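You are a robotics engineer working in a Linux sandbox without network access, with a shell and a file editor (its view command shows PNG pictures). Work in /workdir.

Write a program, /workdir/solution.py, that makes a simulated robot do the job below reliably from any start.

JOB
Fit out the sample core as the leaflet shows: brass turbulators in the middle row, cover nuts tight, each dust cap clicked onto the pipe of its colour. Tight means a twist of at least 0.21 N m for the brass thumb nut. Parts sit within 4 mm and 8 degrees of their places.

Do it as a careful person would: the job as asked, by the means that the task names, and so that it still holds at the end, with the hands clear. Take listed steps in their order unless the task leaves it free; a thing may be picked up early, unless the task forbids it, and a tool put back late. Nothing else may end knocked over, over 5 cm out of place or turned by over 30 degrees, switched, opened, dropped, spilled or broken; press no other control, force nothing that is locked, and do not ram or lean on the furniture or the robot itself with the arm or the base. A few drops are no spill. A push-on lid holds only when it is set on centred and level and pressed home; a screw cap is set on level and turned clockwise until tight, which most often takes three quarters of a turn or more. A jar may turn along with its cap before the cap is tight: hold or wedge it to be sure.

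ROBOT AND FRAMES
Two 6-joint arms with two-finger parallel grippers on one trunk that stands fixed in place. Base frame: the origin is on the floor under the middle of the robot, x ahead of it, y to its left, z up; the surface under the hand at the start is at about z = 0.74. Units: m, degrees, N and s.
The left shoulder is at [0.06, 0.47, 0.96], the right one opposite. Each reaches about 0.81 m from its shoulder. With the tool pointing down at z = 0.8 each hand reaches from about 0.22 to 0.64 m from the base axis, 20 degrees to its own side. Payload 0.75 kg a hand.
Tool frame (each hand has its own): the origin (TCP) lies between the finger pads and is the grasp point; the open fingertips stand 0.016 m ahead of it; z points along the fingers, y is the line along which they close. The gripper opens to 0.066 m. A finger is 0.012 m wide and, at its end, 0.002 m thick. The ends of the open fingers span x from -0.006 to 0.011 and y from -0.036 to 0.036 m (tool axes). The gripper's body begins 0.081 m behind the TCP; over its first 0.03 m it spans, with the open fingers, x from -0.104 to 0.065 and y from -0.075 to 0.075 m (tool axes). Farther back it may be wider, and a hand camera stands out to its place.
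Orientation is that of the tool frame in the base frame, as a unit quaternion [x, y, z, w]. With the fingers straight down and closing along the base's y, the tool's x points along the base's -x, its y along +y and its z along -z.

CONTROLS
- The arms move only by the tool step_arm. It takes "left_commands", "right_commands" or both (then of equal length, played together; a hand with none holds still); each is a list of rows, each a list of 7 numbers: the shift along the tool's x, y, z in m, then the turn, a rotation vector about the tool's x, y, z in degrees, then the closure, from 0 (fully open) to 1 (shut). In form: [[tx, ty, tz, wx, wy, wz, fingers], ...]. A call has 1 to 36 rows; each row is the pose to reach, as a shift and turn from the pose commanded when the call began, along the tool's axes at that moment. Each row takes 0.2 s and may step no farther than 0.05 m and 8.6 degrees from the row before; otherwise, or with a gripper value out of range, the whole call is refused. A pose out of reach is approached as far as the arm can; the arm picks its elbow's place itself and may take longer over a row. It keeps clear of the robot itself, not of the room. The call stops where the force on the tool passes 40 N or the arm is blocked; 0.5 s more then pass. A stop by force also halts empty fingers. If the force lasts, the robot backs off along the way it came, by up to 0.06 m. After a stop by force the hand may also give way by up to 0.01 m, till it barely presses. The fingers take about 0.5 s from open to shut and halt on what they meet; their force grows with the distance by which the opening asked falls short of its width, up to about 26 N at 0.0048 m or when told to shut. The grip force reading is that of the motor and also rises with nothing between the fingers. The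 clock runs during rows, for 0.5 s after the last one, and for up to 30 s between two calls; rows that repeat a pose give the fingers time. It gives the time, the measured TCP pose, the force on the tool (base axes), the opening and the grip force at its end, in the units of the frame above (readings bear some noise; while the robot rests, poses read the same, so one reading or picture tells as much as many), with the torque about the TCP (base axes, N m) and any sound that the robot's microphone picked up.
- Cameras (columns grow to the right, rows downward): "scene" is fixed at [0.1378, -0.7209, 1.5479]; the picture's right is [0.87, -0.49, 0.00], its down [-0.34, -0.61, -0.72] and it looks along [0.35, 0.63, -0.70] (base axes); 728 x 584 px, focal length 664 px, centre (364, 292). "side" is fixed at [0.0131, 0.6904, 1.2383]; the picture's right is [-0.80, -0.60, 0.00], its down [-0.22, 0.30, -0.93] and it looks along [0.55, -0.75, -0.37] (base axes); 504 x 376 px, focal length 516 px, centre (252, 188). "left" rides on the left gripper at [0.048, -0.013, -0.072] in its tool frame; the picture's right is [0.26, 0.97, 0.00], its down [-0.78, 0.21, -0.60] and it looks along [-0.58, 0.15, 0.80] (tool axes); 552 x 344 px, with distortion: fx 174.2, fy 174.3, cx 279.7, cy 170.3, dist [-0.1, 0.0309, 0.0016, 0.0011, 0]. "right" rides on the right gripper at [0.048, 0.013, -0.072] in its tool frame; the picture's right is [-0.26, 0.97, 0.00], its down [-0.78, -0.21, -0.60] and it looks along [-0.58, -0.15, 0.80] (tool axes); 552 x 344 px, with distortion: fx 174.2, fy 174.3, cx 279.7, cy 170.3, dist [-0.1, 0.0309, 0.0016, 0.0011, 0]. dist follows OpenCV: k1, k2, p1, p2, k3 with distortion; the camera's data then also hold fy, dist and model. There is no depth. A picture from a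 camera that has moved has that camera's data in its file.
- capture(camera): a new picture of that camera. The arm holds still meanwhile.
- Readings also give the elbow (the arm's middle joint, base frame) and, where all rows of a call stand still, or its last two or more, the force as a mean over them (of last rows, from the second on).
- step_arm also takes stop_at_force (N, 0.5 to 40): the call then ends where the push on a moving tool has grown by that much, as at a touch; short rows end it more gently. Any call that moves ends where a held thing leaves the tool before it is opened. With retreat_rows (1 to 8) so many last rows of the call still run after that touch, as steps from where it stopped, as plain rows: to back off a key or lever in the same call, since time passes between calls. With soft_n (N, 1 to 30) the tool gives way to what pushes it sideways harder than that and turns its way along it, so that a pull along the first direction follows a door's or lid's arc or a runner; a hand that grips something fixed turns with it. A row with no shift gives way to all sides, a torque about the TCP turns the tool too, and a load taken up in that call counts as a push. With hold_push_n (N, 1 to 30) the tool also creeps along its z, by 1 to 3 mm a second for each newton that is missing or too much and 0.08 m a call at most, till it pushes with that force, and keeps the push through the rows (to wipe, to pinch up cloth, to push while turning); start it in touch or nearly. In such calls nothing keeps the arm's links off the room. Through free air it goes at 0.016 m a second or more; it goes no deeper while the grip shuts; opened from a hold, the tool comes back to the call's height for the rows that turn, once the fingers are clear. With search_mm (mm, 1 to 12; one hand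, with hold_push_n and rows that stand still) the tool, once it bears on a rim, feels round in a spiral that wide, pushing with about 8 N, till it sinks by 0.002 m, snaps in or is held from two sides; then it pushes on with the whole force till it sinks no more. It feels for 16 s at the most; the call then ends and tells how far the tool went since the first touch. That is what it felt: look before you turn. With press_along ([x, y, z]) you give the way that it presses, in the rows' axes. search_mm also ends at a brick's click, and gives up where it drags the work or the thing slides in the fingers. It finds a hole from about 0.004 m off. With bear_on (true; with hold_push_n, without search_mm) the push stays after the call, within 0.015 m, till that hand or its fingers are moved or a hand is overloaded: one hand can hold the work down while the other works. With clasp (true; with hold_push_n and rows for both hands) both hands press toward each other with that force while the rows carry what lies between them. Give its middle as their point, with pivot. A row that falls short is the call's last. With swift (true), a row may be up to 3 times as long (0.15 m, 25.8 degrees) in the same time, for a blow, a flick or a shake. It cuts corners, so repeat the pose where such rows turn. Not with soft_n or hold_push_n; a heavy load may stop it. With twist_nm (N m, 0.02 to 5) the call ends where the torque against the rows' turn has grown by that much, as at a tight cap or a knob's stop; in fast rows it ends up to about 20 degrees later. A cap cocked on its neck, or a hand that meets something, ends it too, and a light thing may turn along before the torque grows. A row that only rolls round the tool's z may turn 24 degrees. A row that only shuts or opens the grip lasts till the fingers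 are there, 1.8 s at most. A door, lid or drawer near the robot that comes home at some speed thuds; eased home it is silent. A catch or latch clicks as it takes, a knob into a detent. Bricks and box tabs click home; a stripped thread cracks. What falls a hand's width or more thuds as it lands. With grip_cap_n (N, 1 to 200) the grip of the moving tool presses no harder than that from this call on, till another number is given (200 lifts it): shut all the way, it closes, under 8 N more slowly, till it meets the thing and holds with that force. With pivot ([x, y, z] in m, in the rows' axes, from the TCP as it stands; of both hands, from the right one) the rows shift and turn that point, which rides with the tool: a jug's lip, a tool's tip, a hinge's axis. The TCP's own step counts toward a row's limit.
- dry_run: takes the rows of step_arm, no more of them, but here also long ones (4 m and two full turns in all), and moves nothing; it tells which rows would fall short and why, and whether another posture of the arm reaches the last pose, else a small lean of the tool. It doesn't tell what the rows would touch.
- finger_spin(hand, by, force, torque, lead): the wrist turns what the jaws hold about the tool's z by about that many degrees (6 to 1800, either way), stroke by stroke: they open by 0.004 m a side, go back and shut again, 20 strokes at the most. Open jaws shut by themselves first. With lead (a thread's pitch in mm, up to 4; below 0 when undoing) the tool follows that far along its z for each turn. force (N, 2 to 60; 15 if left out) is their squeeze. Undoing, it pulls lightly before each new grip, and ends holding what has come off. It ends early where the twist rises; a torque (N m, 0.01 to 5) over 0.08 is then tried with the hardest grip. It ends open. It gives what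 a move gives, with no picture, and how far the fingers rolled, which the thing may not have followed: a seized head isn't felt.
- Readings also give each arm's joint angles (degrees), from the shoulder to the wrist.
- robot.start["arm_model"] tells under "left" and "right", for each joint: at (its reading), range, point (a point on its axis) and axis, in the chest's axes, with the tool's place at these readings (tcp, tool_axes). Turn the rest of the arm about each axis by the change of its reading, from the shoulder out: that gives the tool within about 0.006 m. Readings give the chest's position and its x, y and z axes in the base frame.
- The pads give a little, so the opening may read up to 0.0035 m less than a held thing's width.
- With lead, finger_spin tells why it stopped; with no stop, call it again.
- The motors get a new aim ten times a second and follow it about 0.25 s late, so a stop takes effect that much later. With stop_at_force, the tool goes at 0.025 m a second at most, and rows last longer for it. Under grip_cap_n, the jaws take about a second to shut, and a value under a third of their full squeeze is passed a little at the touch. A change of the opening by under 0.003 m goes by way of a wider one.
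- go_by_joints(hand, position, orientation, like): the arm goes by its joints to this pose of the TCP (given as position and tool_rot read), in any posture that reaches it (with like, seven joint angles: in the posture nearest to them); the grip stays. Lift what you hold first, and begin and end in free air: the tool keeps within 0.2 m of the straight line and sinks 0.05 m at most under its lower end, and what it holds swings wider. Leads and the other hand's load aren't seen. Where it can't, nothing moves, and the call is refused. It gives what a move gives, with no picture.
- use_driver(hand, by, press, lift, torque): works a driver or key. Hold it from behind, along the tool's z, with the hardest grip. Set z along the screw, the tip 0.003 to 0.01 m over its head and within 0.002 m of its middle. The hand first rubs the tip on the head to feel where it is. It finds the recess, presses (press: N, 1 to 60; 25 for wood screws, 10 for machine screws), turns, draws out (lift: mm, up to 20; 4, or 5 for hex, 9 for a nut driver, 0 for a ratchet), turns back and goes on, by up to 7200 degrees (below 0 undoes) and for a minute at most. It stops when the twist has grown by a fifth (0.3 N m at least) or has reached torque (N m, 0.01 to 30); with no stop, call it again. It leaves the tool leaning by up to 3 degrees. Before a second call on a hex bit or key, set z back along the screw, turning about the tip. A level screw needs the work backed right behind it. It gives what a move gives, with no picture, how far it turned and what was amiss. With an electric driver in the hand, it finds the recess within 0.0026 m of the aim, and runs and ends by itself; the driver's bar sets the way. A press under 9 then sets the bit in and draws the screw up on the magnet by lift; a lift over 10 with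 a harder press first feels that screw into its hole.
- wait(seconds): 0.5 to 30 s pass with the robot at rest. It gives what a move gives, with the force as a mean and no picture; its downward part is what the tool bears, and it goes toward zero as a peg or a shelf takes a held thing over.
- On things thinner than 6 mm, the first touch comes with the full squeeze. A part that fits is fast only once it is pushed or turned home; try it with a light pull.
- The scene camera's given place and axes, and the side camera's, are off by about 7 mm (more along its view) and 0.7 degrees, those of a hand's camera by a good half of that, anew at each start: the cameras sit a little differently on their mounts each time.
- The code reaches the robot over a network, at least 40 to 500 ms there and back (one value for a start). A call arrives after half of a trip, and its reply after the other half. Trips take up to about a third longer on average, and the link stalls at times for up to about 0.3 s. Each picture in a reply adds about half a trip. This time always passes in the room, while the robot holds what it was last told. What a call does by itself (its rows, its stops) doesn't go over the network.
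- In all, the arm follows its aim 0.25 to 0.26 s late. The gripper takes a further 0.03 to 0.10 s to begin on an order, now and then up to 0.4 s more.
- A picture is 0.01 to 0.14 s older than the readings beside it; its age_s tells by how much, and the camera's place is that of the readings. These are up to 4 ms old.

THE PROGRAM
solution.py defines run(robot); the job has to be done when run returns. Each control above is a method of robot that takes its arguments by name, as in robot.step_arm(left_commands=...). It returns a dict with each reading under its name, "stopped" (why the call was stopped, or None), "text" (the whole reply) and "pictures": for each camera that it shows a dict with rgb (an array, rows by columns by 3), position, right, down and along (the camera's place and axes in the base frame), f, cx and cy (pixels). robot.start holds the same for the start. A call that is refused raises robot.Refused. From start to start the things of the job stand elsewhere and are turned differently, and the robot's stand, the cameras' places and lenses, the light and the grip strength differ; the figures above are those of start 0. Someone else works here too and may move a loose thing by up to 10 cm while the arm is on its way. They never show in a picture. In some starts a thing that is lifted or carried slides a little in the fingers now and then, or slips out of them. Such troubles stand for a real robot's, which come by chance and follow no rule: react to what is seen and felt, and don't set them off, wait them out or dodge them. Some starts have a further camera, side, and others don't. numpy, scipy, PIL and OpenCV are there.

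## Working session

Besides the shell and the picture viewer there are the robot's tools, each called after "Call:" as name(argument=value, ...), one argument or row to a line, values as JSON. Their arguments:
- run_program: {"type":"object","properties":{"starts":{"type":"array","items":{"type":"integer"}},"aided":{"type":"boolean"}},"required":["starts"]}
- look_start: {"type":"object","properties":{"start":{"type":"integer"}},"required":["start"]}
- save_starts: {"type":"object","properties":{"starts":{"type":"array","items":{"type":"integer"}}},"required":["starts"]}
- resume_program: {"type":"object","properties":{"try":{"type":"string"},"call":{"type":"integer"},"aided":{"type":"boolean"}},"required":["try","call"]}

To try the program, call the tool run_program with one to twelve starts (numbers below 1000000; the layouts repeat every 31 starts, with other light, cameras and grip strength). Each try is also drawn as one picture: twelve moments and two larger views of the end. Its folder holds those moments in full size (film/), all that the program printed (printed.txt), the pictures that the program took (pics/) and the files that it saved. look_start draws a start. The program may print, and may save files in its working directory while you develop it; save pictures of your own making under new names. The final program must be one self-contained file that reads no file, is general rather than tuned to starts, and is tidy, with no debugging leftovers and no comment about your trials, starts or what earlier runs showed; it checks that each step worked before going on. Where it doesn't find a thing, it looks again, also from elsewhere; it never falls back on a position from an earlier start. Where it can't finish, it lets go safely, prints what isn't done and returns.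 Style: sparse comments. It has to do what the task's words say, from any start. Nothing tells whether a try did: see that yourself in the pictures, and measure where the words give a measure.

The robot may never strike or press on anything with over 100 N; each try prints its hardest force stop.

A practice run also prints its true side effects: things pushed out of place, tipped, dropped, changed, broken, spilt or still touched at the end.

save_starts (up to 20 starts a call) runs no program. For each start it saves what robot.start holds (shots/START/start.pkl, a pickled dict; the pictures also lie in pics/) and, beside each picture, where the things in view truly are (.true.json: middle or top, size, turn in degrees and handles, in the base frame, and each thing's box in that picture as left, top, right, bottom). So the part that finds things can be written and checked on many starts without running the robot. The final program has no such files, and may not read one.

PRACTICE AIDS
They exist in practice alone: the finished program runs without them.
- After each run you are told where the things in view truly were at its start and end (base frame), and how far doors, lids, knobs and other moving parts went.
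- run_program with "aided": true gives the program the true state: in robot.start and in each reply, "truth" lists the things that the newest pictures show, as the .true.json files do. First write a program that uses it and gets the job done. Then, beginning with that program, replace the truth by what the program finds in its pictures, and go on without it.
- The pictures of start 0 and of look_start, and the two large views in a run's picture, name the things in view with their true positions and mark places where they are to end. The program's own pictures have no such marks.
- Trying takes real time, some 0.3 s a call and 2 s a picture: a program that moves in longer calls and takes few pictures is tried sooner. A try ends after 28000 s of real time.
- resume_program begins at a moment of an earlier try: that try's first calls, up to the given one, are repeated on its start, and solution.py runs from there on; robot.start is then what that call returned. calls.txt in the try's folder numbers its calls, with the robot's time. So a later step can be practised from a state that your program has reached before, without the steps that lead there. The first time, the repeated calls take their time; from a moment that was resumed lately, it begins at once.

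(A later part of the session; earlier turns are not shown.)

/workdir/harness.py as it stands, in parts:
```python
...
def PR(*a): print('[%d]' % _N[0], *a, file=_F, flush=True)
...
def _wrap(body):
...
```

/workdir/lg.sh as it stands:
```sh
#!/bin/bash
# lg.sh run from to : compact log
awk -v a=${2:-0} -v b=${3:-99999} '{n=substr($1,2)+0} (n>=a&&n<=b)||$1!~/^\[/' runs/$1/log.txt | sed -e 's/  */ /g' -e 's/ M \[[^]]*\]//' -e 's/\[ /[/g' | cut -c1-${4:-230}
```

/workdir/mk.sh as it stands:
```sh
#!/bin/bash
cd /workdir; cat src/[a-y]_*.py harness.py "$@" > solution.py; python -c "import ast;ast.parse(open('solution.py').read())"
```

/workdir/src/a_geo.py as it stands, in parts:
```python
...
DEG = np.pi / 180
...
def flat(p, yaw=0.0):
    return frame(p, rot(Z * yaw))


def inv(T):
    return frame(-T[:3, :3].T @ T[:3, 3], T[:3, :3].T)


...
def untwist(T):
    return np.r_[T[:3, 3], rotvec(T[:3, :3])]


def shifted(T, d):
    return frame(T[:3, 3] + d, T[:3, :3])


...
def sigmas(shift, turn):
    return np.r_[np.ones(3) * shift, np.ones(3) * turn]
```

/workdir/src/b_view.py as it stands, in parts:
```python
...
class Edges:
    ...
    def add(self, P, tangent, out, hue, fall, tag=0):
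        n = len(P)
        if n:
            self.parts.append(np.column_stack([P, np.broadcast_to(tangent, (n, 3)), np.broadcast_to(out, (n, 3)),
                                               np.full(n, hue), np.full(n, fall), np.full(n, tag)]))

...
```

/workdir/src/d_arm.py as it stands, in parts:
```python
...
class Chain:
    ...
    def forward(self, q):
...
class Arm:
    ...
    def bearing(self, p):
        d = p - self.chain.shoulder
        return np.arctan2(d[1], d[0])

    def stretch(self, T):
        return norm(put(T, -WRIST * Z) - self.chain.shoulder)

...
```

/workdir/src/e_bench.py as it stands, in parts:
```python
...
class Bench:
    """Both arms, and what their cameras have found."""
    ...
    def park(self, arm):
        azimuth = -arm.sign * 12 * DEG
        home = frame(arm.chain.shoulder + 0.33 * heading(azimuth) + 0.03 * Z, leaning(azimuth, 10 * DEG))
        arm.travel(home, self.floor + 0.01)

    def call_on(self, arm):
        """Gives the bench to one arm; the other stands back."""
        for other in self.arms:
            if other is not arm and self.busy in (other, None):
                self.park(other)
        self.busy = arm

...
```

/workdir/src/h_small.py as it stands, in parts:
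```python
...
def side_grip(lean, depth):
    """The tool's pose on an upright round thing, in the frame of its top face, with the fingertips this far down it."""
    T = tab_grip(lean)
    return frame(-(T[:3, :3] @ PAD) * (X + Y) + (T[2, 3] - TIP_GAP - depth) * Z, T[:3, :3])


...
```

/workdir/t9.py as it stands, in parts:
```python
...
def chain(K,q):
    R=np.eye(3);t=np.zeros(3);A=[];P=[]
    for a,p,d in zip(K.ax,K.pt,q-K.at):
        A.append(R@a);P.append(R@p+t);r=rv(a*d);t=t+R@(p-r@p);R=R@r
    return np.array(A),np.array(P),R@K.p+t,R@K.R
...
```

View /workdir/v/a.png

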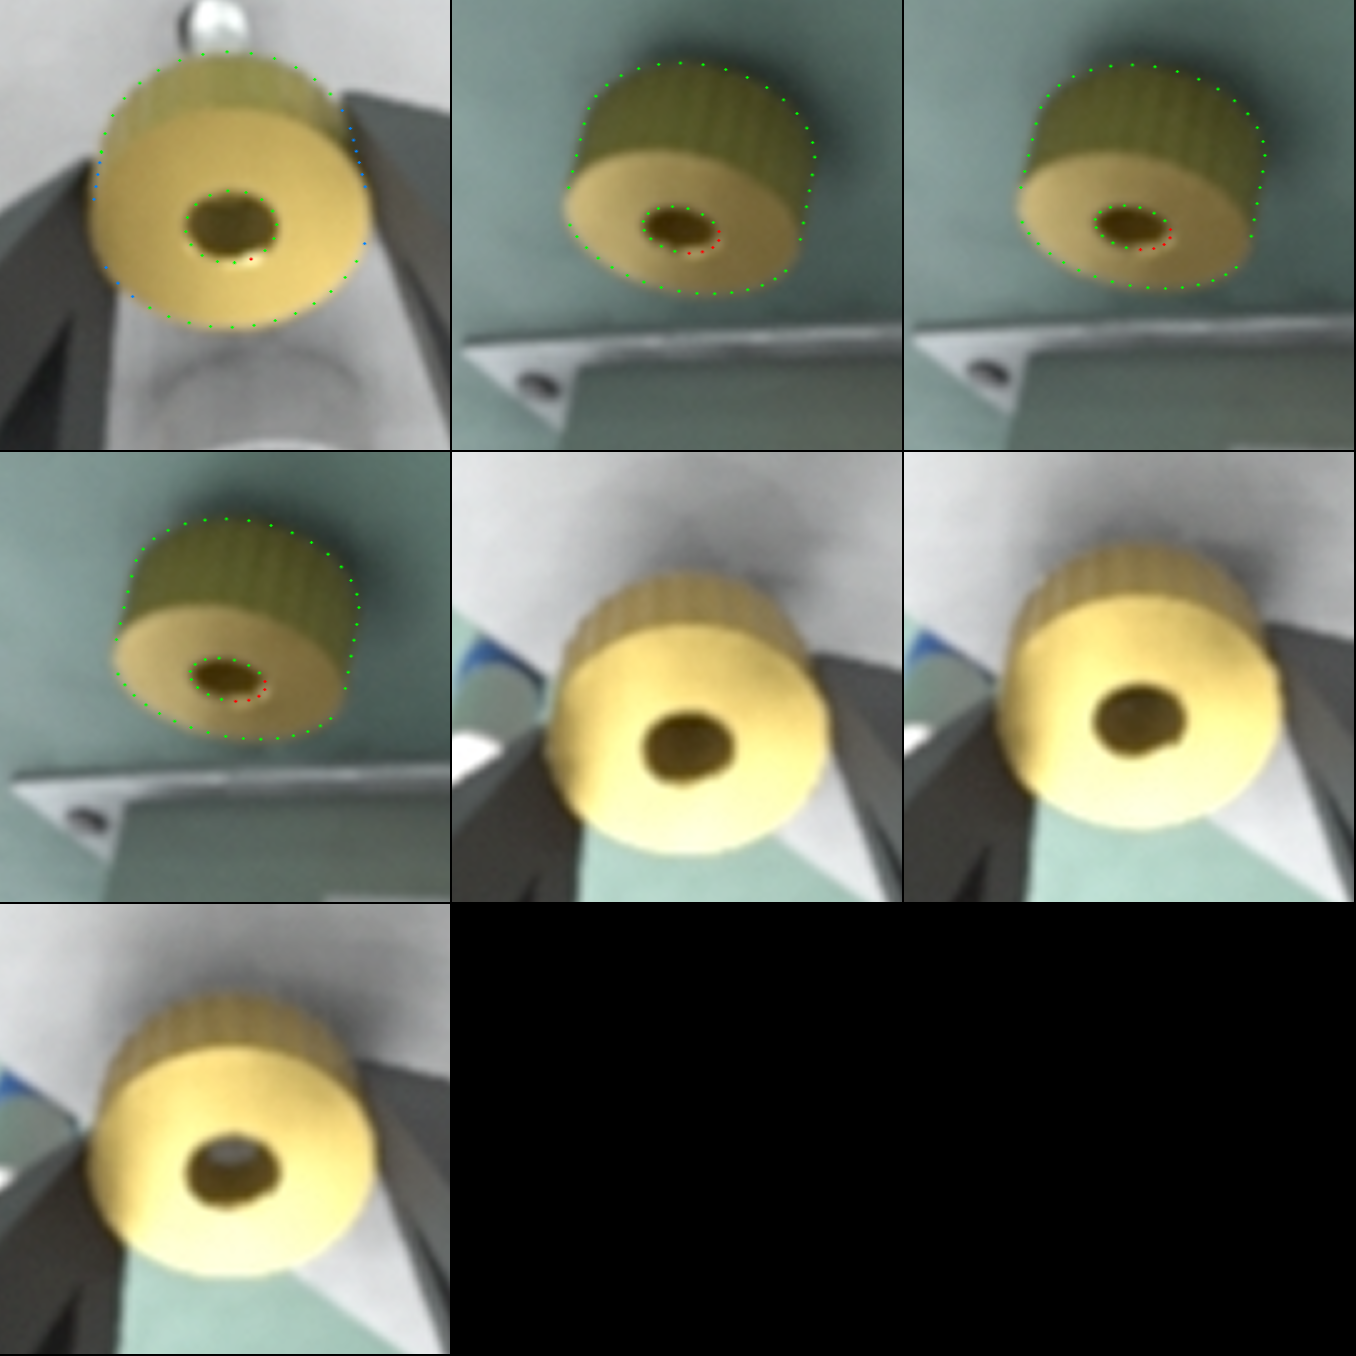

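```bash
cd /workdir; cat > x16.py <<'E'
def body(robot):
    B=Bench(robot);L,R=B.arms
    B.call_on(L);B.park(L)
    seen=set()
    for arm,lean,turn in((L,10,0),(L,39,0),(L,39,-40),(R,10,0)):
        PR(arm.side,lean,turn)
        for x in np.arange(.10,.33,.03):
            row=''
            for y in np.arange(-.2,.31,.05)*arm.sign:
                p=np.array([x,y,.755]);T=flat(p,arm.bearing(p)+turn*DEG*arm.sign)@side_grip(float(lean*DEG),.01)
                if arm.stretch(T)>.59: row+=' ';continue
                A=arm.chain.forward(arm.aim)[0]
                rows=[(untwist(inv(A)@P)/sigmas(1,DEG)).tolist()+[0] for P in(shifted(T,.12*Z),T)]
                t=robot.r.dry_run(**{arm.side+'_commands':rows})['text'];k=''.join(c for c in t if not c.isdigit())[:120]
                if k not in seen: seen.add(k);PR(x,y,t[:400])
                row+='B' if 'body' in t or 'itself' in t else 's' if 'short' in t and 'no row' not in t.lower() else '.'
            PR('%.2f'%x,row)
run=_wrap(body)
E
./mk.sh x16.py
```

```text
(no output)
```

Call:
run_program(
  starts=[25],
)

```text
start 25: the program ran to its end; ended at 95 s after 327 calls; force stops 0; side effects: none; picture: runs/029_start25/film.png
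truly, at the start (base frame, m): steel turbulator middle [0.464, 0.305, 0.786], turned -93.0 degrees; steel turbulator middle [0.472, 0.226, 0.786], turned -84.0 degrees; steel turbulator middle [0.509, 0.31, 0.786], turned -75.0 degrees; steel turbulator middle [0.513, 0.27, 0.786], turned -93.0 degrees; steel turbulator middle [0.559, 0.275, 0.786], turned -84.0 degrees; steel turbulator middle [0.563, 0.235, 0.786], turned -75.0 degrees; steel turbulator middle [0.601, 0.319, 0.786], turned -93.0 degrees; steel turbulator middle [0.605, 0.279, 0.786], turned -84.0 degrees; brass turbulator middle [0.468, 0.265, 0.786], turned -75.0 degrees; brass turbulator middle [0.517, 0.23, 0.786], turned -93.0 degrees; brass turbulator middle [0.555, 0.315, 0.786], turned -84.0 degrees; header gasket middle [0.557, -0.317, 0.757], turned -102.0 degrees; header cover middle [0.734, -0.293, 0.765], turned -93.0 degrees; brass thumb nut middle [0.291, -0.086, 0.747], turned -125.0 degrees; brass thumb nut middle [0.478, -0.156, 0.747], turned -121.0 degrees; red dust cap middle [0.398, 0.036, 0.748], turned 58.0 degrees
truly, at the end (base frame, m): steel turbulator middle [0.464, 0.305, 0.786], turned -93.0 degrees; steel turbulator middle [0.472, 0.226, 0.786], turned -84.0 degrees; steel turbulator middle [0.509, 0.31, 0.786], turned -75.0 degrees; steel turbulator middle [0.513, 0.27, 0.786], turned -93.0 degrees; steel turbulator middle [0.559, 0.275, 0.786], turned -84.0 degrees; steel turbulator middle [0.563, 0.235, 0.786], turned -75.0 degrees; steel turbulator middle [0.601, 0.319, 0.786], turned -93.0 degrees; steel turbulator middle [0.605, 0.279, 0.786], turned -84.0 degrees; brass turbulator middle [0.468, 0.265, 0.786], turned -75.0 degrees; brass turbulator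 middle [0.517, 0.23, 0.786], turned -93.0 degrees; brass turbulator middle [0.555, 0.315, 0.786], turned -84.0 degrees; header gasket middle [0.557, -0.317, 0.757], turned -102.0 degrees; header cover middle [0.734, -0.293, 0.765], turned -93.0 degrees; brass thumb nut middle [0.291, -0.086, 0.747], turned -125.0 degrees; brass thumb nut middle [0.478, -0.156, 0.747], turned -121.0 degrees; red dust cap middle [0.398, 0.036, 0.748], turned 58.0 degrees
```

```bash
cd /workdir; grep -v ' mv ' runs/029_start25/log.txt | cut -c1-420; ./lg.sh 028_start25 322 325 200 | grep ' mv '
```

```text
[8] left 10 0
[8] 0.1 -0.15000000000000002 left hand would fall short: row 2 (row 2: the arm would meet the robot's body; short by 0.092 m and 0.0 degrees; no clear posture reaches the last pose from here)
[8] 0.10  BBBBBBBBBB
[8] 0.13  BBBBBBBBBB
[8] 0.16   BBBBBBBBB
[8] 0.19   BBBBBBBBB
[8] 0.22   BBBBBBBBB
[8] 0.25 0.2999999999999999 every row is in reach
[8] 0.25   BBBBBBBB.
[8] 0.28   .........
[8] 0.31   .........
[8] left 39 0
[8] 0.1 0.2999999999999999 left hand would fall short: row 1, 2 (row 1: the arm would meet the robot's body; short by 0.045 m and 10.0 degrees; no clear posture reaches the last pose from here)
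[8] 0.10 BBBBBBBBBBB
[8] 0.13 BBBBBBBBBBB
[8] 0.16 BBBBBBBBBBB
[8] 0.19 BBBBBBBBBBB
[8] 0.22 BBBBBBBBBBB
[8] 0.25 BBBBBBBBBBB
[8] 0.28 .....BBBBBB
[8] 0.31 ...........
[8] left 39 -40
[8] 0.10 BBBBBBBBBBB
[8] 0.13 BBBBBBBBBBB
[8] 0.16 BBBBBBBBBBB
[8] 0.19  BBBBBBBBBB
[8] 0.22  BBBBBBBBBB
[8] 0.25  ........BB
[8] 0.28  ..........
[8] 0.31  ..........
[8] right 10 0
[8] 0.1 0.15000000000000002 right hand would fall short: row 2 (row 2: the arm would meet the robot's body; short by 0.094 m and 0.0 degrees; no clear posture reaches the last pose from here)
[8] 0.10  BBBBBBBBBB
[8] 0.13  BBBBBBBBBB
[8] 0.16   BBBBBBBBB
[8] 0.19   BBBBBBBBB
[8] 0.22   BBBBBBBBB
[8] 0.25   BBBBBBBB.
[8] 0.28   .........
[8] 0.31   .........
[322] mv l 11 [349.81 90.2 926.02] q [52. 18. 93. 0. 56. -0.] lag [0.11 -0.74 -0.65 -0.34 -0.21 0.01] F [-4.5 5.8 0.5] op 20.0 0.1 t 711.2 
[325] mv l 0 [202.81 -92.61 829.65] q [67. 38. 87. 47. 32. -74.] lag [0.01 -1.5 -0.26 0.46 -0.17 -0.43] F [1. -2. -0.2] op 42.0 0.1 t 716.7 
[325] mv l 12 [202.81 -92.61 829.65] q [67. 38. 87. 47. 32. -74.] lag [0.01 -1.5 -0.26 0.46 -0.17 -0.43] F [1. -2. -0.2] op 42.0 0.1 t 716.7 
```

```bash
cd /workdir && ls && wc -l src/*.py && cat mk.sh lg.sh harness.py
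```

```text
a1.py
arm0.py
blade.pkl
body.py
bundle.py
cam.py
corefits.pkl
cores.pkl
dev.py
harness.py
head.py
kin.py
kinfit.pkl
lg.sh
m1.py
m2.py
m3.py
m4.py
m5.py
mk.sh
mont.py
pics
runs
shots
solution.py
spots.pkl
src
start0
t1.py
t10.py
t11.py
t12.py
t13.py
t2.py
t20.py
t21.py
t22.py
t23.py
t24.py
t25.py
t26.py
t3.py
t30.py
t31.py
t32.py
t33.py
t34.py
t35.py
t36.py
t37.py
t38.py
t39.py
t4.py
t40.py
t41.py
t42.py
t43.py
t44.py
t45.py
t5.py
t6.py
t7.py
t8.py
t9.py
v
x1.py
x10.py
x11.py
x12.py
x13.py
x14.py
x15.py
x16.py
x2.py
x3.py
x4.py
x5.py
x6.py
x7.py
x8.py
  106 src/a_geo.py
  289 src/b_view.py
  205 src/c_parts.py
  376 src/d_arm.py
  171 src/e_bench.py
  235 src/f_turb.py
  172 src/g_plates.py
  172 src/h_small.py
 1726 total
#!/bin/bash
cd /workdir; cat src/[a-y]_*.py harness.py "$@" > solution.py; python -c "import ast;ast.parse(open('solution.py').read())"
#!/bin/bash
# lg.sh run from to : compact log
awk -v a=${2:-0} -v b=${3:-99999} '{n=substr($1,2)+0} (n>=a&&n<=b)||$1!~/^\[/' runs/$1/log.txt | sed -e 's/  */ /g' -e 's/ M \[[^]]*\]//' -e 's/\[ /[/g' | cut -c1-${4:-230}


# ---- development harness
import pickle as _pk, time as _tm, traceback as _tb
np.set_printoptions(precision=2, suppress=True, linewidth=220)
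_F = open('log.txt', 'w'); _LOG = []; _MV = []; _N = [0]
def PR(*a): print('[%d]' % _N[0], *a, file=_F, flush=True)
class _Rb:
    def __init__(s, r): s.r = r; s.start = r.start; s.Refused = r.Refused; s.truth = r.start.get('truth')
    def __getattr__(s, k):
        f = getattr(s.r, k)
        def call(**kw):
            r = f(**kw); _N[0] += 1
            if r.get('truth'): s.truth = r['truth']
            if k != 'capture':
                ex = [l for l in r['text'].split('\n') if l and not l.startswith(('time_s', 'left_', 'right_', 'chest', 'left joints', 'right joints', 'truth'))]
                if ex or r['stopped']: PR('   >>', k, r['stopped'], str(ex)[:500])
            return r
        return call
_look = Arm.look
def _l(s, *a, **k):
    v = _look(s, *a, **k)
    _LOG.append(dict(n=_N[0], side=s.side, rgb=v.rgb, read=v.read, pose=v.pose, q=v.q, tool=s.tool, mount=s.mount, opening=s.opening, f=v.f, c=v.c, dist=v.dist, truth=getattr(s.robot, 'truth', None)))
    return v
Arm.look = _l
def _rec(s, q0, what, o=''):
    r = s.reply
    _MV.append(dict(n=_N[0], side=s.side, q0=q0, q=s.q, aim=s.aim, way=s.way.copy(), F=s.force, M=r[s.side + '_moment'], rows=what, op=s.opening, t=r['time_s']))
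    PR('  mv', s.side[0], what, s.tool[:3, 3] * 1e3, 'q', np.round(s.q / DEG), 'lag', (s.aim - s.q) / DEG, 'F', s.force, 'M', r[s.side + '_moment'], 'op %.1f %.1f' % (s.opening * 1e3, r[s.side + '_gripper_force']), 't', r['time_s'], o or '')
_send, _swing = Arm.send, Arm.swing_to
def _s(s, aims, closure=None, **o):
    q0 = s.q; r = _send(s, aims, closure, **o); _rec(s, q0, len(aims), o); return r
def _sw(s, aim):
    q0 = s.q; r = _swing(s, aim); _rec(s, q0, 0); return r
Arm.send, Arm.swing_to = _s, _sw
_BENCH = []
_binit = Bench.__init__
def _bi(s, *a): _binit(s, *a); _BENCH.append(s)
Bench.__init__ = _bi
def _wrap(body):
    def run(robot):
        try: body(_Rb(robot))
        except Exception: PR(_tb.format_exc()); print(_tb.format_exc().strip().split("\n")[-1])
        b = _BENCH[-1]
        for e in _LOG: e.pop('rgb')
        _pk.dump(dict(pics=_LOG, moves=_MV, core=b.core, arms={a.side: dict(offset=a.offset, mount=a.mount) for a in b.arms}), open('log.pkl', 'wb'))
    return run
```

```bash
cd /workdir && cat src/a_geo.py src/b_view.py
```

```text
"""Fits out the sample core: turbulators, gasket, cover, thumb nuts and dust caps.

The joints are soft and the readings are off, so every grasp and every seating is steered by
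the hand's camera: edge models of the parts are fitted to its pictures.
"""
import functools

import cv2
import numpy as np
from scipy.spatial.transform import Rotation

MM = 1e-3
DEG = np.pi / 180
X, Y, Z = np.eye(3)


class Trouble(Exception):
    """A step did not work out."""


class Slipped(Trouble):
    """A part has left the fingers, or was not where they closed."""


# ---------------------------------------------------------------- frames

def rot(w):
    return cv2.Rodrigues(np.asarray(w, float))[0]


def rotvec(R):
    return Rotation.from_matrix(R).as_rotvec()


def squared_up(M):
    u, _, v = np.linalg.svd(np.asarray(M, float))
    return u @ v


def frame(p=(0, 0, 0), R=np.eye(3)):
    T = np.eye(4)
    T[:3, :3], T[:3, 3] = R, p
    return T


def flat(p, yaw=0.0):
    return frame(p, rot(Z * yaw))


def inv(T):
    return frame(-T[:3, :3].T @ T[:3, 3], T[:3, :3].T)


def put(T, P):
    return np.asarray(P, float) @ T[:3, :3].T + T[:3, 3]


def twist(x):
    return frame(x[:3], rot(x[3:]))


def untwist(T):
    return np.r_[T[:3, 3], rotvec(T[:3, :3])]


def shifted(T, d):
    return frame(T[:3, 3] + d, T[:3, :3])


def yaw_of(T):
    return np.arctan2(T[1, 0], T[0, 0])


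def levelled(T):
    return flat(T[:3, 3], yaw_of(T))


def tilt_of(T):
    return np.arccos(np.clip(T[2, 2], -1, 1))


def wrap(a, period=2 * np.pi):
    return (a + period / 2) % period - period / 2


def unit(v):
    return v / np.maximum(np.linalg.norm(v, axis=-1, keepdims=True), 1e-12)


def norm(v):
    return float(np.linalg.norm(v))


def heading(a):
    return np.array([np.cos(a), np.sin(a), 0.0])


def leaning(azimuth, lean):
    """Tool axes: fingers down, leaning toward the azimuth, closing level, camera underneath."""
    return rot(Z * azimuth) @ rot(-Y * lean) @ np.diag([-1.0, 1, -1])


def sigmas(shift, turn):
    return np.r_[np.ones(3) * shift, np.ones(3) * turn]


# ---------------------------------------------------------------- pictures and edge fitting

LIGHT, WARM, GREEN, RED, BLUE, YELLOW, ANY = range(7)
HUES = np.array([[0.3, 0.4, 0.3], [1.0, -0.6, -0.4], [-1.0, 1.0, 0.0], [1.0, -1.0, 0.0],
                 [-0.5, -0.5, 1.0], [0.7, 0.3, -1.0], [0, 0, 0]], np.float32)


def logs(light):
    return np.log(light + 0.006) / 2.2


def fallen(step, hue, fall):
    """How much of the expected fall in hue a step in colour shows."""
    size = np.linalg.norm(step @ HUES[:3].T * np.float32([1, 2, 2]), axis=-1) if np.any(hue == ANY) else 0
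    return np.where(hue == ANY, size, np.sum(step * HUES[hue], -1)) / fall


class View:
    """One picture, with its lens and its camera's place: as read, and as best known."""

    def __init__(self, pic):
        self.rgb = np.ascontiguousarray(pic["rgb"])
        self.read = frame(pic["position"], squared_up(np.transpose([pic["right"], pic["down"], pic["along"]])))
        self.pose = self.read
        self.f = np.array([pic["f"], pic.get("fy", pic["f"])], float)
        self.c = np.array([pic["cx"], pic["cy"]], float) - 0.5
        self.dist = np.array(pic.get("dist", np.zeros(5)), float)
        self.size = np.array(self.rgb.shape[1::-1])
        self.hidden = np.zeros(self.rgb.shape[:2], np.uint8)
        self.light = (self.rgb.astype(np.float32) / 255) ** 2.2
        self.softened = logs(cv2.GaussianBlur(self.light, (0, 0), 0.6))

    def project(self, P):
        z = np.maximum(P[..., 2], 1e-3)
        x, y = np.clip(P[..., 0] / z, -3, 3), np.clip(P[..., 1] / z, -3, 3)
        k1, k2, p1, p2, k3 = self.dist
        r = x * x + y * y
        g = 1 + r * (k1 + r * (k2 + r * k3))
        bent = np.stack([x * g + 2 * p1 * x * y + p2 * (r + 2 * x * x),
                         y * g + p1 * (r + 2 * y * y) + 2 * p2 * x * y], -1)
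        return bent * self.f + self.c

    def rays(self, uv):
        K = np.array([[self.f[0], 0, self.c[0]], [0, self.f[1], self.c[1]], [0, 0, 1]])
        uv = np.asarray(uv, float)
        n = cv2.undistortPointsIter(uv.reshape(-1, 1, 2), K, self.dist, None, None, (3, 40, 1e-8))
        return np.concatenate([n.reshape(uv.shape), np.ones(uv.shape[:-1] + (1,))], -1)

    def sees(self, uv, margin=3):
        inside = np.all((uv > margin) & (uv < self.size - 1 - margin), -1)
        i = np.clip(np.rint(uv).astype(int), 0, self.size - 1)
        return inside & (self.hidden[i[..., 1], i[..., 0]] == 0)

    def hide(self, P, margin=1):
        """Marks as hidden what lies behind the hull of these points (camera frame)."""
        uv = np.clip(self.project(P[P[:, 2] > 2 * MM]), -2000, 2000)
        if len(uv) > 2:
            hull = cv2.convexHull(np.rint(uv * 8).astype(np.int32))
            cv2.fillConvexPoly(self.hidden, hull, 1, shift=3)
            cv2.polylines(self.hidden, [hull], True, 1, 2 * margin + 1, shift=3)

    def sample(self, uv, picture=None):
        m = uv.reshape(len(uv), -1, 2).astype(np.float32)
        got = cv2.remap(self.light if picture is None else picture, m, None, cv2.INTER_LINEAR,
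                        borderMode=cv2.BORDER_REPLICATE)
        return got.reshape(uv.shape[:-1] + (3,))

    def plan_view(self, T, half, step):
        """The plane z = 0 of T (in the camera's frame) seen square on; rows run along its x."""
        xs, ys = (np.arange(-h, h + step / 2, step) for h in half)
        grid = np.stack(np.broadcast_arrays(xs[:, None], ys[None, :], 0.0), -1)
        uv = self.project(put(T, grid))
        return self.sample(uv), self.sees(uv, 1), grid


class Edges:
    """Points on a model's outlines, each with its tangent, its outward side and the hue that falls there."""

    def __init__(self):
        self.parts = []

    def add(self, P, tangent, out, hue, fall, tag=0):
        n = len(P)
        if n:
            self.parts.append(np.column_stack([P, np.broadcast_to(tangent, (n, 3)), np.broadcast_to(out, (n, 3)),
                                               np.full(n, hue), np.full(n, fall), np.full(n, tag)]))

    def line(self, a, b, out, hue, fall, step=5 * MM, tag=0):
        a, b = np.asarray(a, float), np.asarray(b, float)
        n = max(2, int(norm(b - a) / step))
        self.add(a + (np.arange(n)[:, None] + 0.5) / n * (b - a), unit(b - a), out, hue, fall, tag)

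    def circle(self, centre, radius, hue, fall, n=20, facing=None, tag=0):
        a = (np.arange(n) + 0.5) * 2 * np.pi / n
        out = np.column_stack([np.cos(a), np.sin(a), np.zeros(n)])
        if facing is not None:
            out = out[out @ unit(facing * (X + Y)) > 0.15]
        self.add(np.asarray(centre) + radius * out, np.cross(Z, out), out, hue, fall, tag)

    def flanks(self, eye, foot, height, radius, hue, fall, step=2 * MM, tag=0):
        """The two sides of an upright cylinder as seen from the eye."""
        to_eye = (eye - foot) * (X + Y)
        if norm(to_eye) > 1.5 * radius:
            for sign in (-1, 1):
                out = rot(Z * sign * np.arccos(radius / norm(to_eye))) @ unit(to_eye)
                self.line(foot + radius * out, foot + radius * out + height * Z, out, hue, fall, step, tag)

    def drum(self, eye, foot, height, radius, hue, fall, n=36, tag=0):
        """The whole outline of an upright cylinder seen from above."""
        foot = np.asarray(foot, float)
        if norm((eye - foot)[:2]) < radius:
            return self.circle(foot + height * Z, radius, hue, fall, n, tag=tag)
        self.circle(foot + height * Z, radius, hue, fall, n, foot - eye, tag)
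        self.circle(foot, radius, hue, fall, n, eye - foot, tag)
        self.flanks(eye, foot, height, radius, hue, fall, tag=tag)

    def slab(self, eye, half, low, high, hue, fall, step=5 * MM, window=False, tag=0):
        """The outline of a flat box, or of a window in one, seen from above."""
        for out, along, d, w in ((X, Y, *half), (-X, Y, *half), (Y, X, *half[::-1]), (-Y, X, *half[::-1])):
            near = (eye @ out > d) != window
            mid = d * out + (low if near else high) * Z
            ends = (w - 2 * MM) * along
            self.line(mid - ends, mid + ends, -out if window else out, hue, fall, step, tag)

    def done(self):
        e = np.vstack(self.parts)
        self.P, self.tangent, self.out = e[:, :3], e[:, 3:6], e[:, 6:9]
        self.hue, self.fall, self.tag = e[:, 9].astype(int), e[:, 10], e[:, 11].astype(int)
        return self


class Fit:
    """A model's pose in the camera's frame, and how much of its outline was found."""

    def __init__(self, T, found, shown, tag, rms, cov):
        self.T, self.found, self.shown, self.tag, self.rms, self.cov = T, found, shown, tag, rms, cov
        self.count = int(found.sum())
        self.share = self.count / max(int(shown.sum()), 1)


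def edges_of(model, T):
    return model(inv(T)[:3, 3]).done()


def find_edges(view, T, e, reach):
    """Looks across each model edge for the nearest fitting step in its hue."""
    P = put(T, e.P)
    uv = view.project(P)
    along = unit(view.project(P + 1e-4 * e.tangent @ T[:3, :3].T) - uv)
    across = np.column_stack([-along[:, 1], along[:, 0]])
    across *= np.sign(np.sum(across * (view.project(P + 1e-4 * e.out @ T[:3, :3].T) - uv), 1))[:, None]
    shown = view.sees(uv) & view.sees(uv + 1.5 * across) & view.sees(uv - 1.5 * across) & (P[:, 2] > 0.01)
    s = np.arange(-np.ceil(reach) - 4, np.ceil(reach) + 4.1, 0.5)
    line = uv[:, None] + s[:, None] * across[:, None]
    light = sum(view.sample(line + k * along[:, None]) for k in (-0.8, 0, 0.8)) / 3
    c = logs(light)
    drop = np.zeros(c.shape[:2])
    drop[:, 3:-3] = fallen((c[:, :-6] + c[:, 1:-5] + c[:, 2:-4] - c[:, 4:-2] - c[:, 5:-1] - c[:, 6:]) / 3,
                           e.hue[:, None], e.fall[:, None])
    peak = (drop >= np.roll(drop, 1, 1)) & (drop > np.roll(drop, -1, 1)) & (drop > 0.2) & (np.abs(s) < reach + 1)
    merit = np.minimum(drop, 1.0) * np.exp(-0.5 * (s / (0.8 * reach)) ** 2) * peak
    k, rows = merit.argmax(1), np.arange(len(P))
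    offset = s[k]
    for _ in range(2):  # the edge lies where the light is halfway between that of its two sides
        mid = np.rint((offset - s[0]) / 0.5).astype(int)
        near = light[rows[:, None], np.clip(mid[:, None] + np.arange(-5, 6), 0, len(s) - 1)]
        a, b = near[:, :2].mean(1), near[:, -2:].mean(1)
        w = np.where(e.hue[:, None] == ANY, unit(logs(a) - logs(b)), HUES[e.hue]) / ((a + b) / 2 + 0.006)
        span = np.sum((a - b) * w, 1)
        part = np.einsum("nsc,nc->ns", near[:, 2:-2] - b[:, None], w) / np.where(abs(span) > 1e-3, span, 1)[:, None]
        offset = np.clip(s[0] + 0.5 * (mid + np.clip(part, 0, 1).sum(1) - 3.5), s[k] - 1.5, s[k] + 1.5)
    found = shown & (merit[rows, k] > 0) & view.sees(uv + offset[:, None] * across)
    return uv + offset[:, None] * across, across, np.minimum(drop[rows, k], 1.0) * found, shown


def refine(view, model, T, sigma, reaches=(5, 3, 2, 1.5), prior=None):
    """Gauss-Newton fit of a model's pose to the edges in a picture; sigma is how well the prior is known."""
    prior = T if prior is None else prior
    sigma = np.maximum(sigma, 1e-7)
    for reach in reaches:
        e = edges_of(model, T)
        target, across, strength, shown = find_edges(view, T, e, reach)
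        for scale in (0.5 * reach, 0.3 * reach, 0.25 * reach):
            uv = view.project(put(T, e.P))
            miss = np.sum((target - uv) * across, 1)
            J = np.column_stack([np.sum((view.project(put(T @ twist(d), e.P)) - uv) * across, 1) / 1e-6
                                 for d in np.eye(6) * 1e-6])
            w = strength / (1 + (miss / scale) ** 2) ** 2 / (0.5 + 0.5 * scale) ** 2
            H = J.T @ (J * w[:, None]) + np.diag(sigma ** -2.0)
            T = T @ twist(np.linalg.solve(H, J.T @ (w * miss) + untwist(inv(T) @ prior) / sigma ** 2))
    miss = np.sum((target - view.project(put(T, e.P))) * across, 1)
    found = (strength > 0.25) & (np.abs(miss) < 0.9)
    rms = float(np.sqrt(np.mean(miss[found] ** 2))) if found.any() else 9.0
    return Fit(T, found, shown, e.tag, rms, np.linalg.inv(H))


def contrast(view, e, T, moves, gap, pick=slice(None)):
    """How well each of a model's edge points lies on an edge of the picture, for many moves of a pose."""
    P = np.stack([e.P[pick] - gap * e.out[pick], e.P[pick] + gap * e.out[pick]]).reshape(-1, 3)
    R = T[:3, :3] @ Rotation.from_rotvec(moves[:, 3:]).as_matrix()
    Q = P.astype(np.float32) @ R.transpose(0, 2, 1).astype(np.float32) + put(T, moves[:, :3])[:, None]
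    uv = view.project(Q).reshape(len(moves), 2, -1, 2)
    value = view.sample(uv, view.softened)
    gain = fallen(value[:, 0] - value[:, 1], e.hue[pick], e.fall[pick])
    gain = np.where(e.hue[pick] == ANY, np.tanh(gain), np.clip(gain, -0.5, 1))
    return np.where(view.sees(uv, 1).all(1), gain, 0.25)


def search(view, model, T, draw, gap=2.5 * MM, count=700, rounds=5):
    """Coarse search: poses drawn about T are bred toward the best contrast across the model's edges."""
    rng = np.random.default_rng(0)
    e = edges_of(model, T)
    uv = view.project(put(T, e.P))
    pick = np.flatnonzero(np.all((uv > -40) & (uv < view.size + 40), 1))
    if len(pick) < 8:
        return T
    pick = rng.permutation(pick)[:140]
    z = rng.normal(size=(3 * count, draw.shape[1]))
    z[0] = 0
    for k in range(rounds):
        score = contrast(view, e, T, z @ draw.T, gap, pick).sum(1) - 0.5 * np.sum(z * z, 1)
        best = z[np.argsort(-score)[:max(3, 24 >> k)]]
        z = best[rng.integers(len(best), size=count)] + rng.normal(size=(count, z.shape[1])) * 0.3 * 0.62 ** k
        z[:len(best)] = best
    return T @ twist(draw @ best[0])


def match(view, model, T, sigma, gap, count=300):
    """The best pose near T for a model whose edges may have any hue, and how clear its outline is there."""
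    T = search(view, model, T, np.diag(sigma), gap, count)
    return T, float(contrast(view, edges_of(model, T), T, np.zeros((1, 6)), gap).mean())


def spread(T, sigma, swing):
    """Columns that span where a thing may appear: its own doubt, and the camera's swinging about the hand."""
    R, p = T[:3, :3], T[:3, 3] - 0.09 * Z
    return np.column_stack([np.diag(sigma)] + [swing * np.r_[R.T @ np.cross(a, p), R.T @ a] for a in np.eye(3)])


def appears(view, model, T, share=0.5):
    """Where a level thing that is expected at T appears to lie from the arm's present posture."""
    T = inv(view.pose) @ T
    T = search(view, model, T, spread(T, sigmas(2.5 * MM, DEG) * (1, 1, 1, 0.1, 0.1, 1), 0.3 * DEG), 1.5 * MM, 400)
    fit = refine(view, model, T, sigmas(4 * MM, 0.5 * DEG), (3, 2, 1.5))
    return view.pose @ fit.T if fit.count > 60 and fit.share > share else None


def scan(view, model, centre, half, yaws, gap=4 * MM, step=2.5 * MM, keep=4):
    """Slides a flat model over a level patch of the room and gives its likeliest places."""
    pad = int(0.14 / step)
    light, seen, grid = view.plan_view(inv(view.pose) @ frame(centre), np.add(half, pad * step), step)
    hues = logs(cv2.GaussianBlur(light, (0, 0), 0.8)) @ HUES.T
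    hues[~seen] = np.nan
    hues = np.ascontiguousarray(hues.transpose(2, 0, 1))
    rows, cols = np.subtract(seen.shape, 2 * pad)
    best, turn = np.full((rows, cols), -1e9), np.zeros((rows, cols))
    for yaw in yaws:
        e = edges_of(model, flat(-Z, yaw))
        pick = np.flatnonzero(np.abs(e.P[:, 2]) < 5 * MM)
        score = np.zeros((rows, cols), np.float32)
        for n in pick[::1 + len(pick) // 110]:
            (a, b), (c, d) = (pad + np.rint(put(flat(0, yaw), e.P[n] + g * e.out[n])[:2] / step).astype(int)
                              for g in (-gap, gap))
            gain = (hues[e.hue[n], a:a + rows, b:b + cols] - hues[e.hue[n], c:c + rows, d:d + cols]) / e.fall[n]
            score += np.nan_to_num(np.clip(gain, -0.5, 1), nan=0.1)
        turn[score > best] = yaw
        best = np.maximum(best, score)
    places = []
    for _ in range(keep):
        i, j = np.unravel_index(best.argmax(), best.shape)
        places.append(flat(centre + grid[i + pad, j + pad], turn[i, j]))
        best[max(i - 5, 0):i + 6, max(j - 5, 0):j + 6] = -1e9
    return places


def tone(view, P):
    uv = view.project(put(inv(view.pose), P))
    seen = view.sees(uv, 1)
    return np.median(logs(view.sample(uv[seen][None]))[0] @ HUES.T, 0) if seen.mean() > 0.4 else None


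def spots(view, hue, centre, half, keep=8):
    """Where a level patch of the room shows small spots of a hue."""
    light, seen, grid = view.plan_view(inv(view.pose) @ frame(centre), half, 2 * MM)
    value = logs(light) @ HUES[hue]
    value = np.where(seen, value - np.median(value[seen] if seen.any() else 0), 0).astype(np.float32)
    score = cv2.GaussianBlur(value, (0, 0), 3) - cv2.GaussianBlur(value, (0, 0), 9)
    peaks = np.argwhere((score == cv2.dilate(score, np.ones((9, 9)))) & (score > 0.08))
    return [centre + grid[i, j] for i, j in sorted(peaks, key=lambda peak: -score[tuple(peak)])[:keep]]
```

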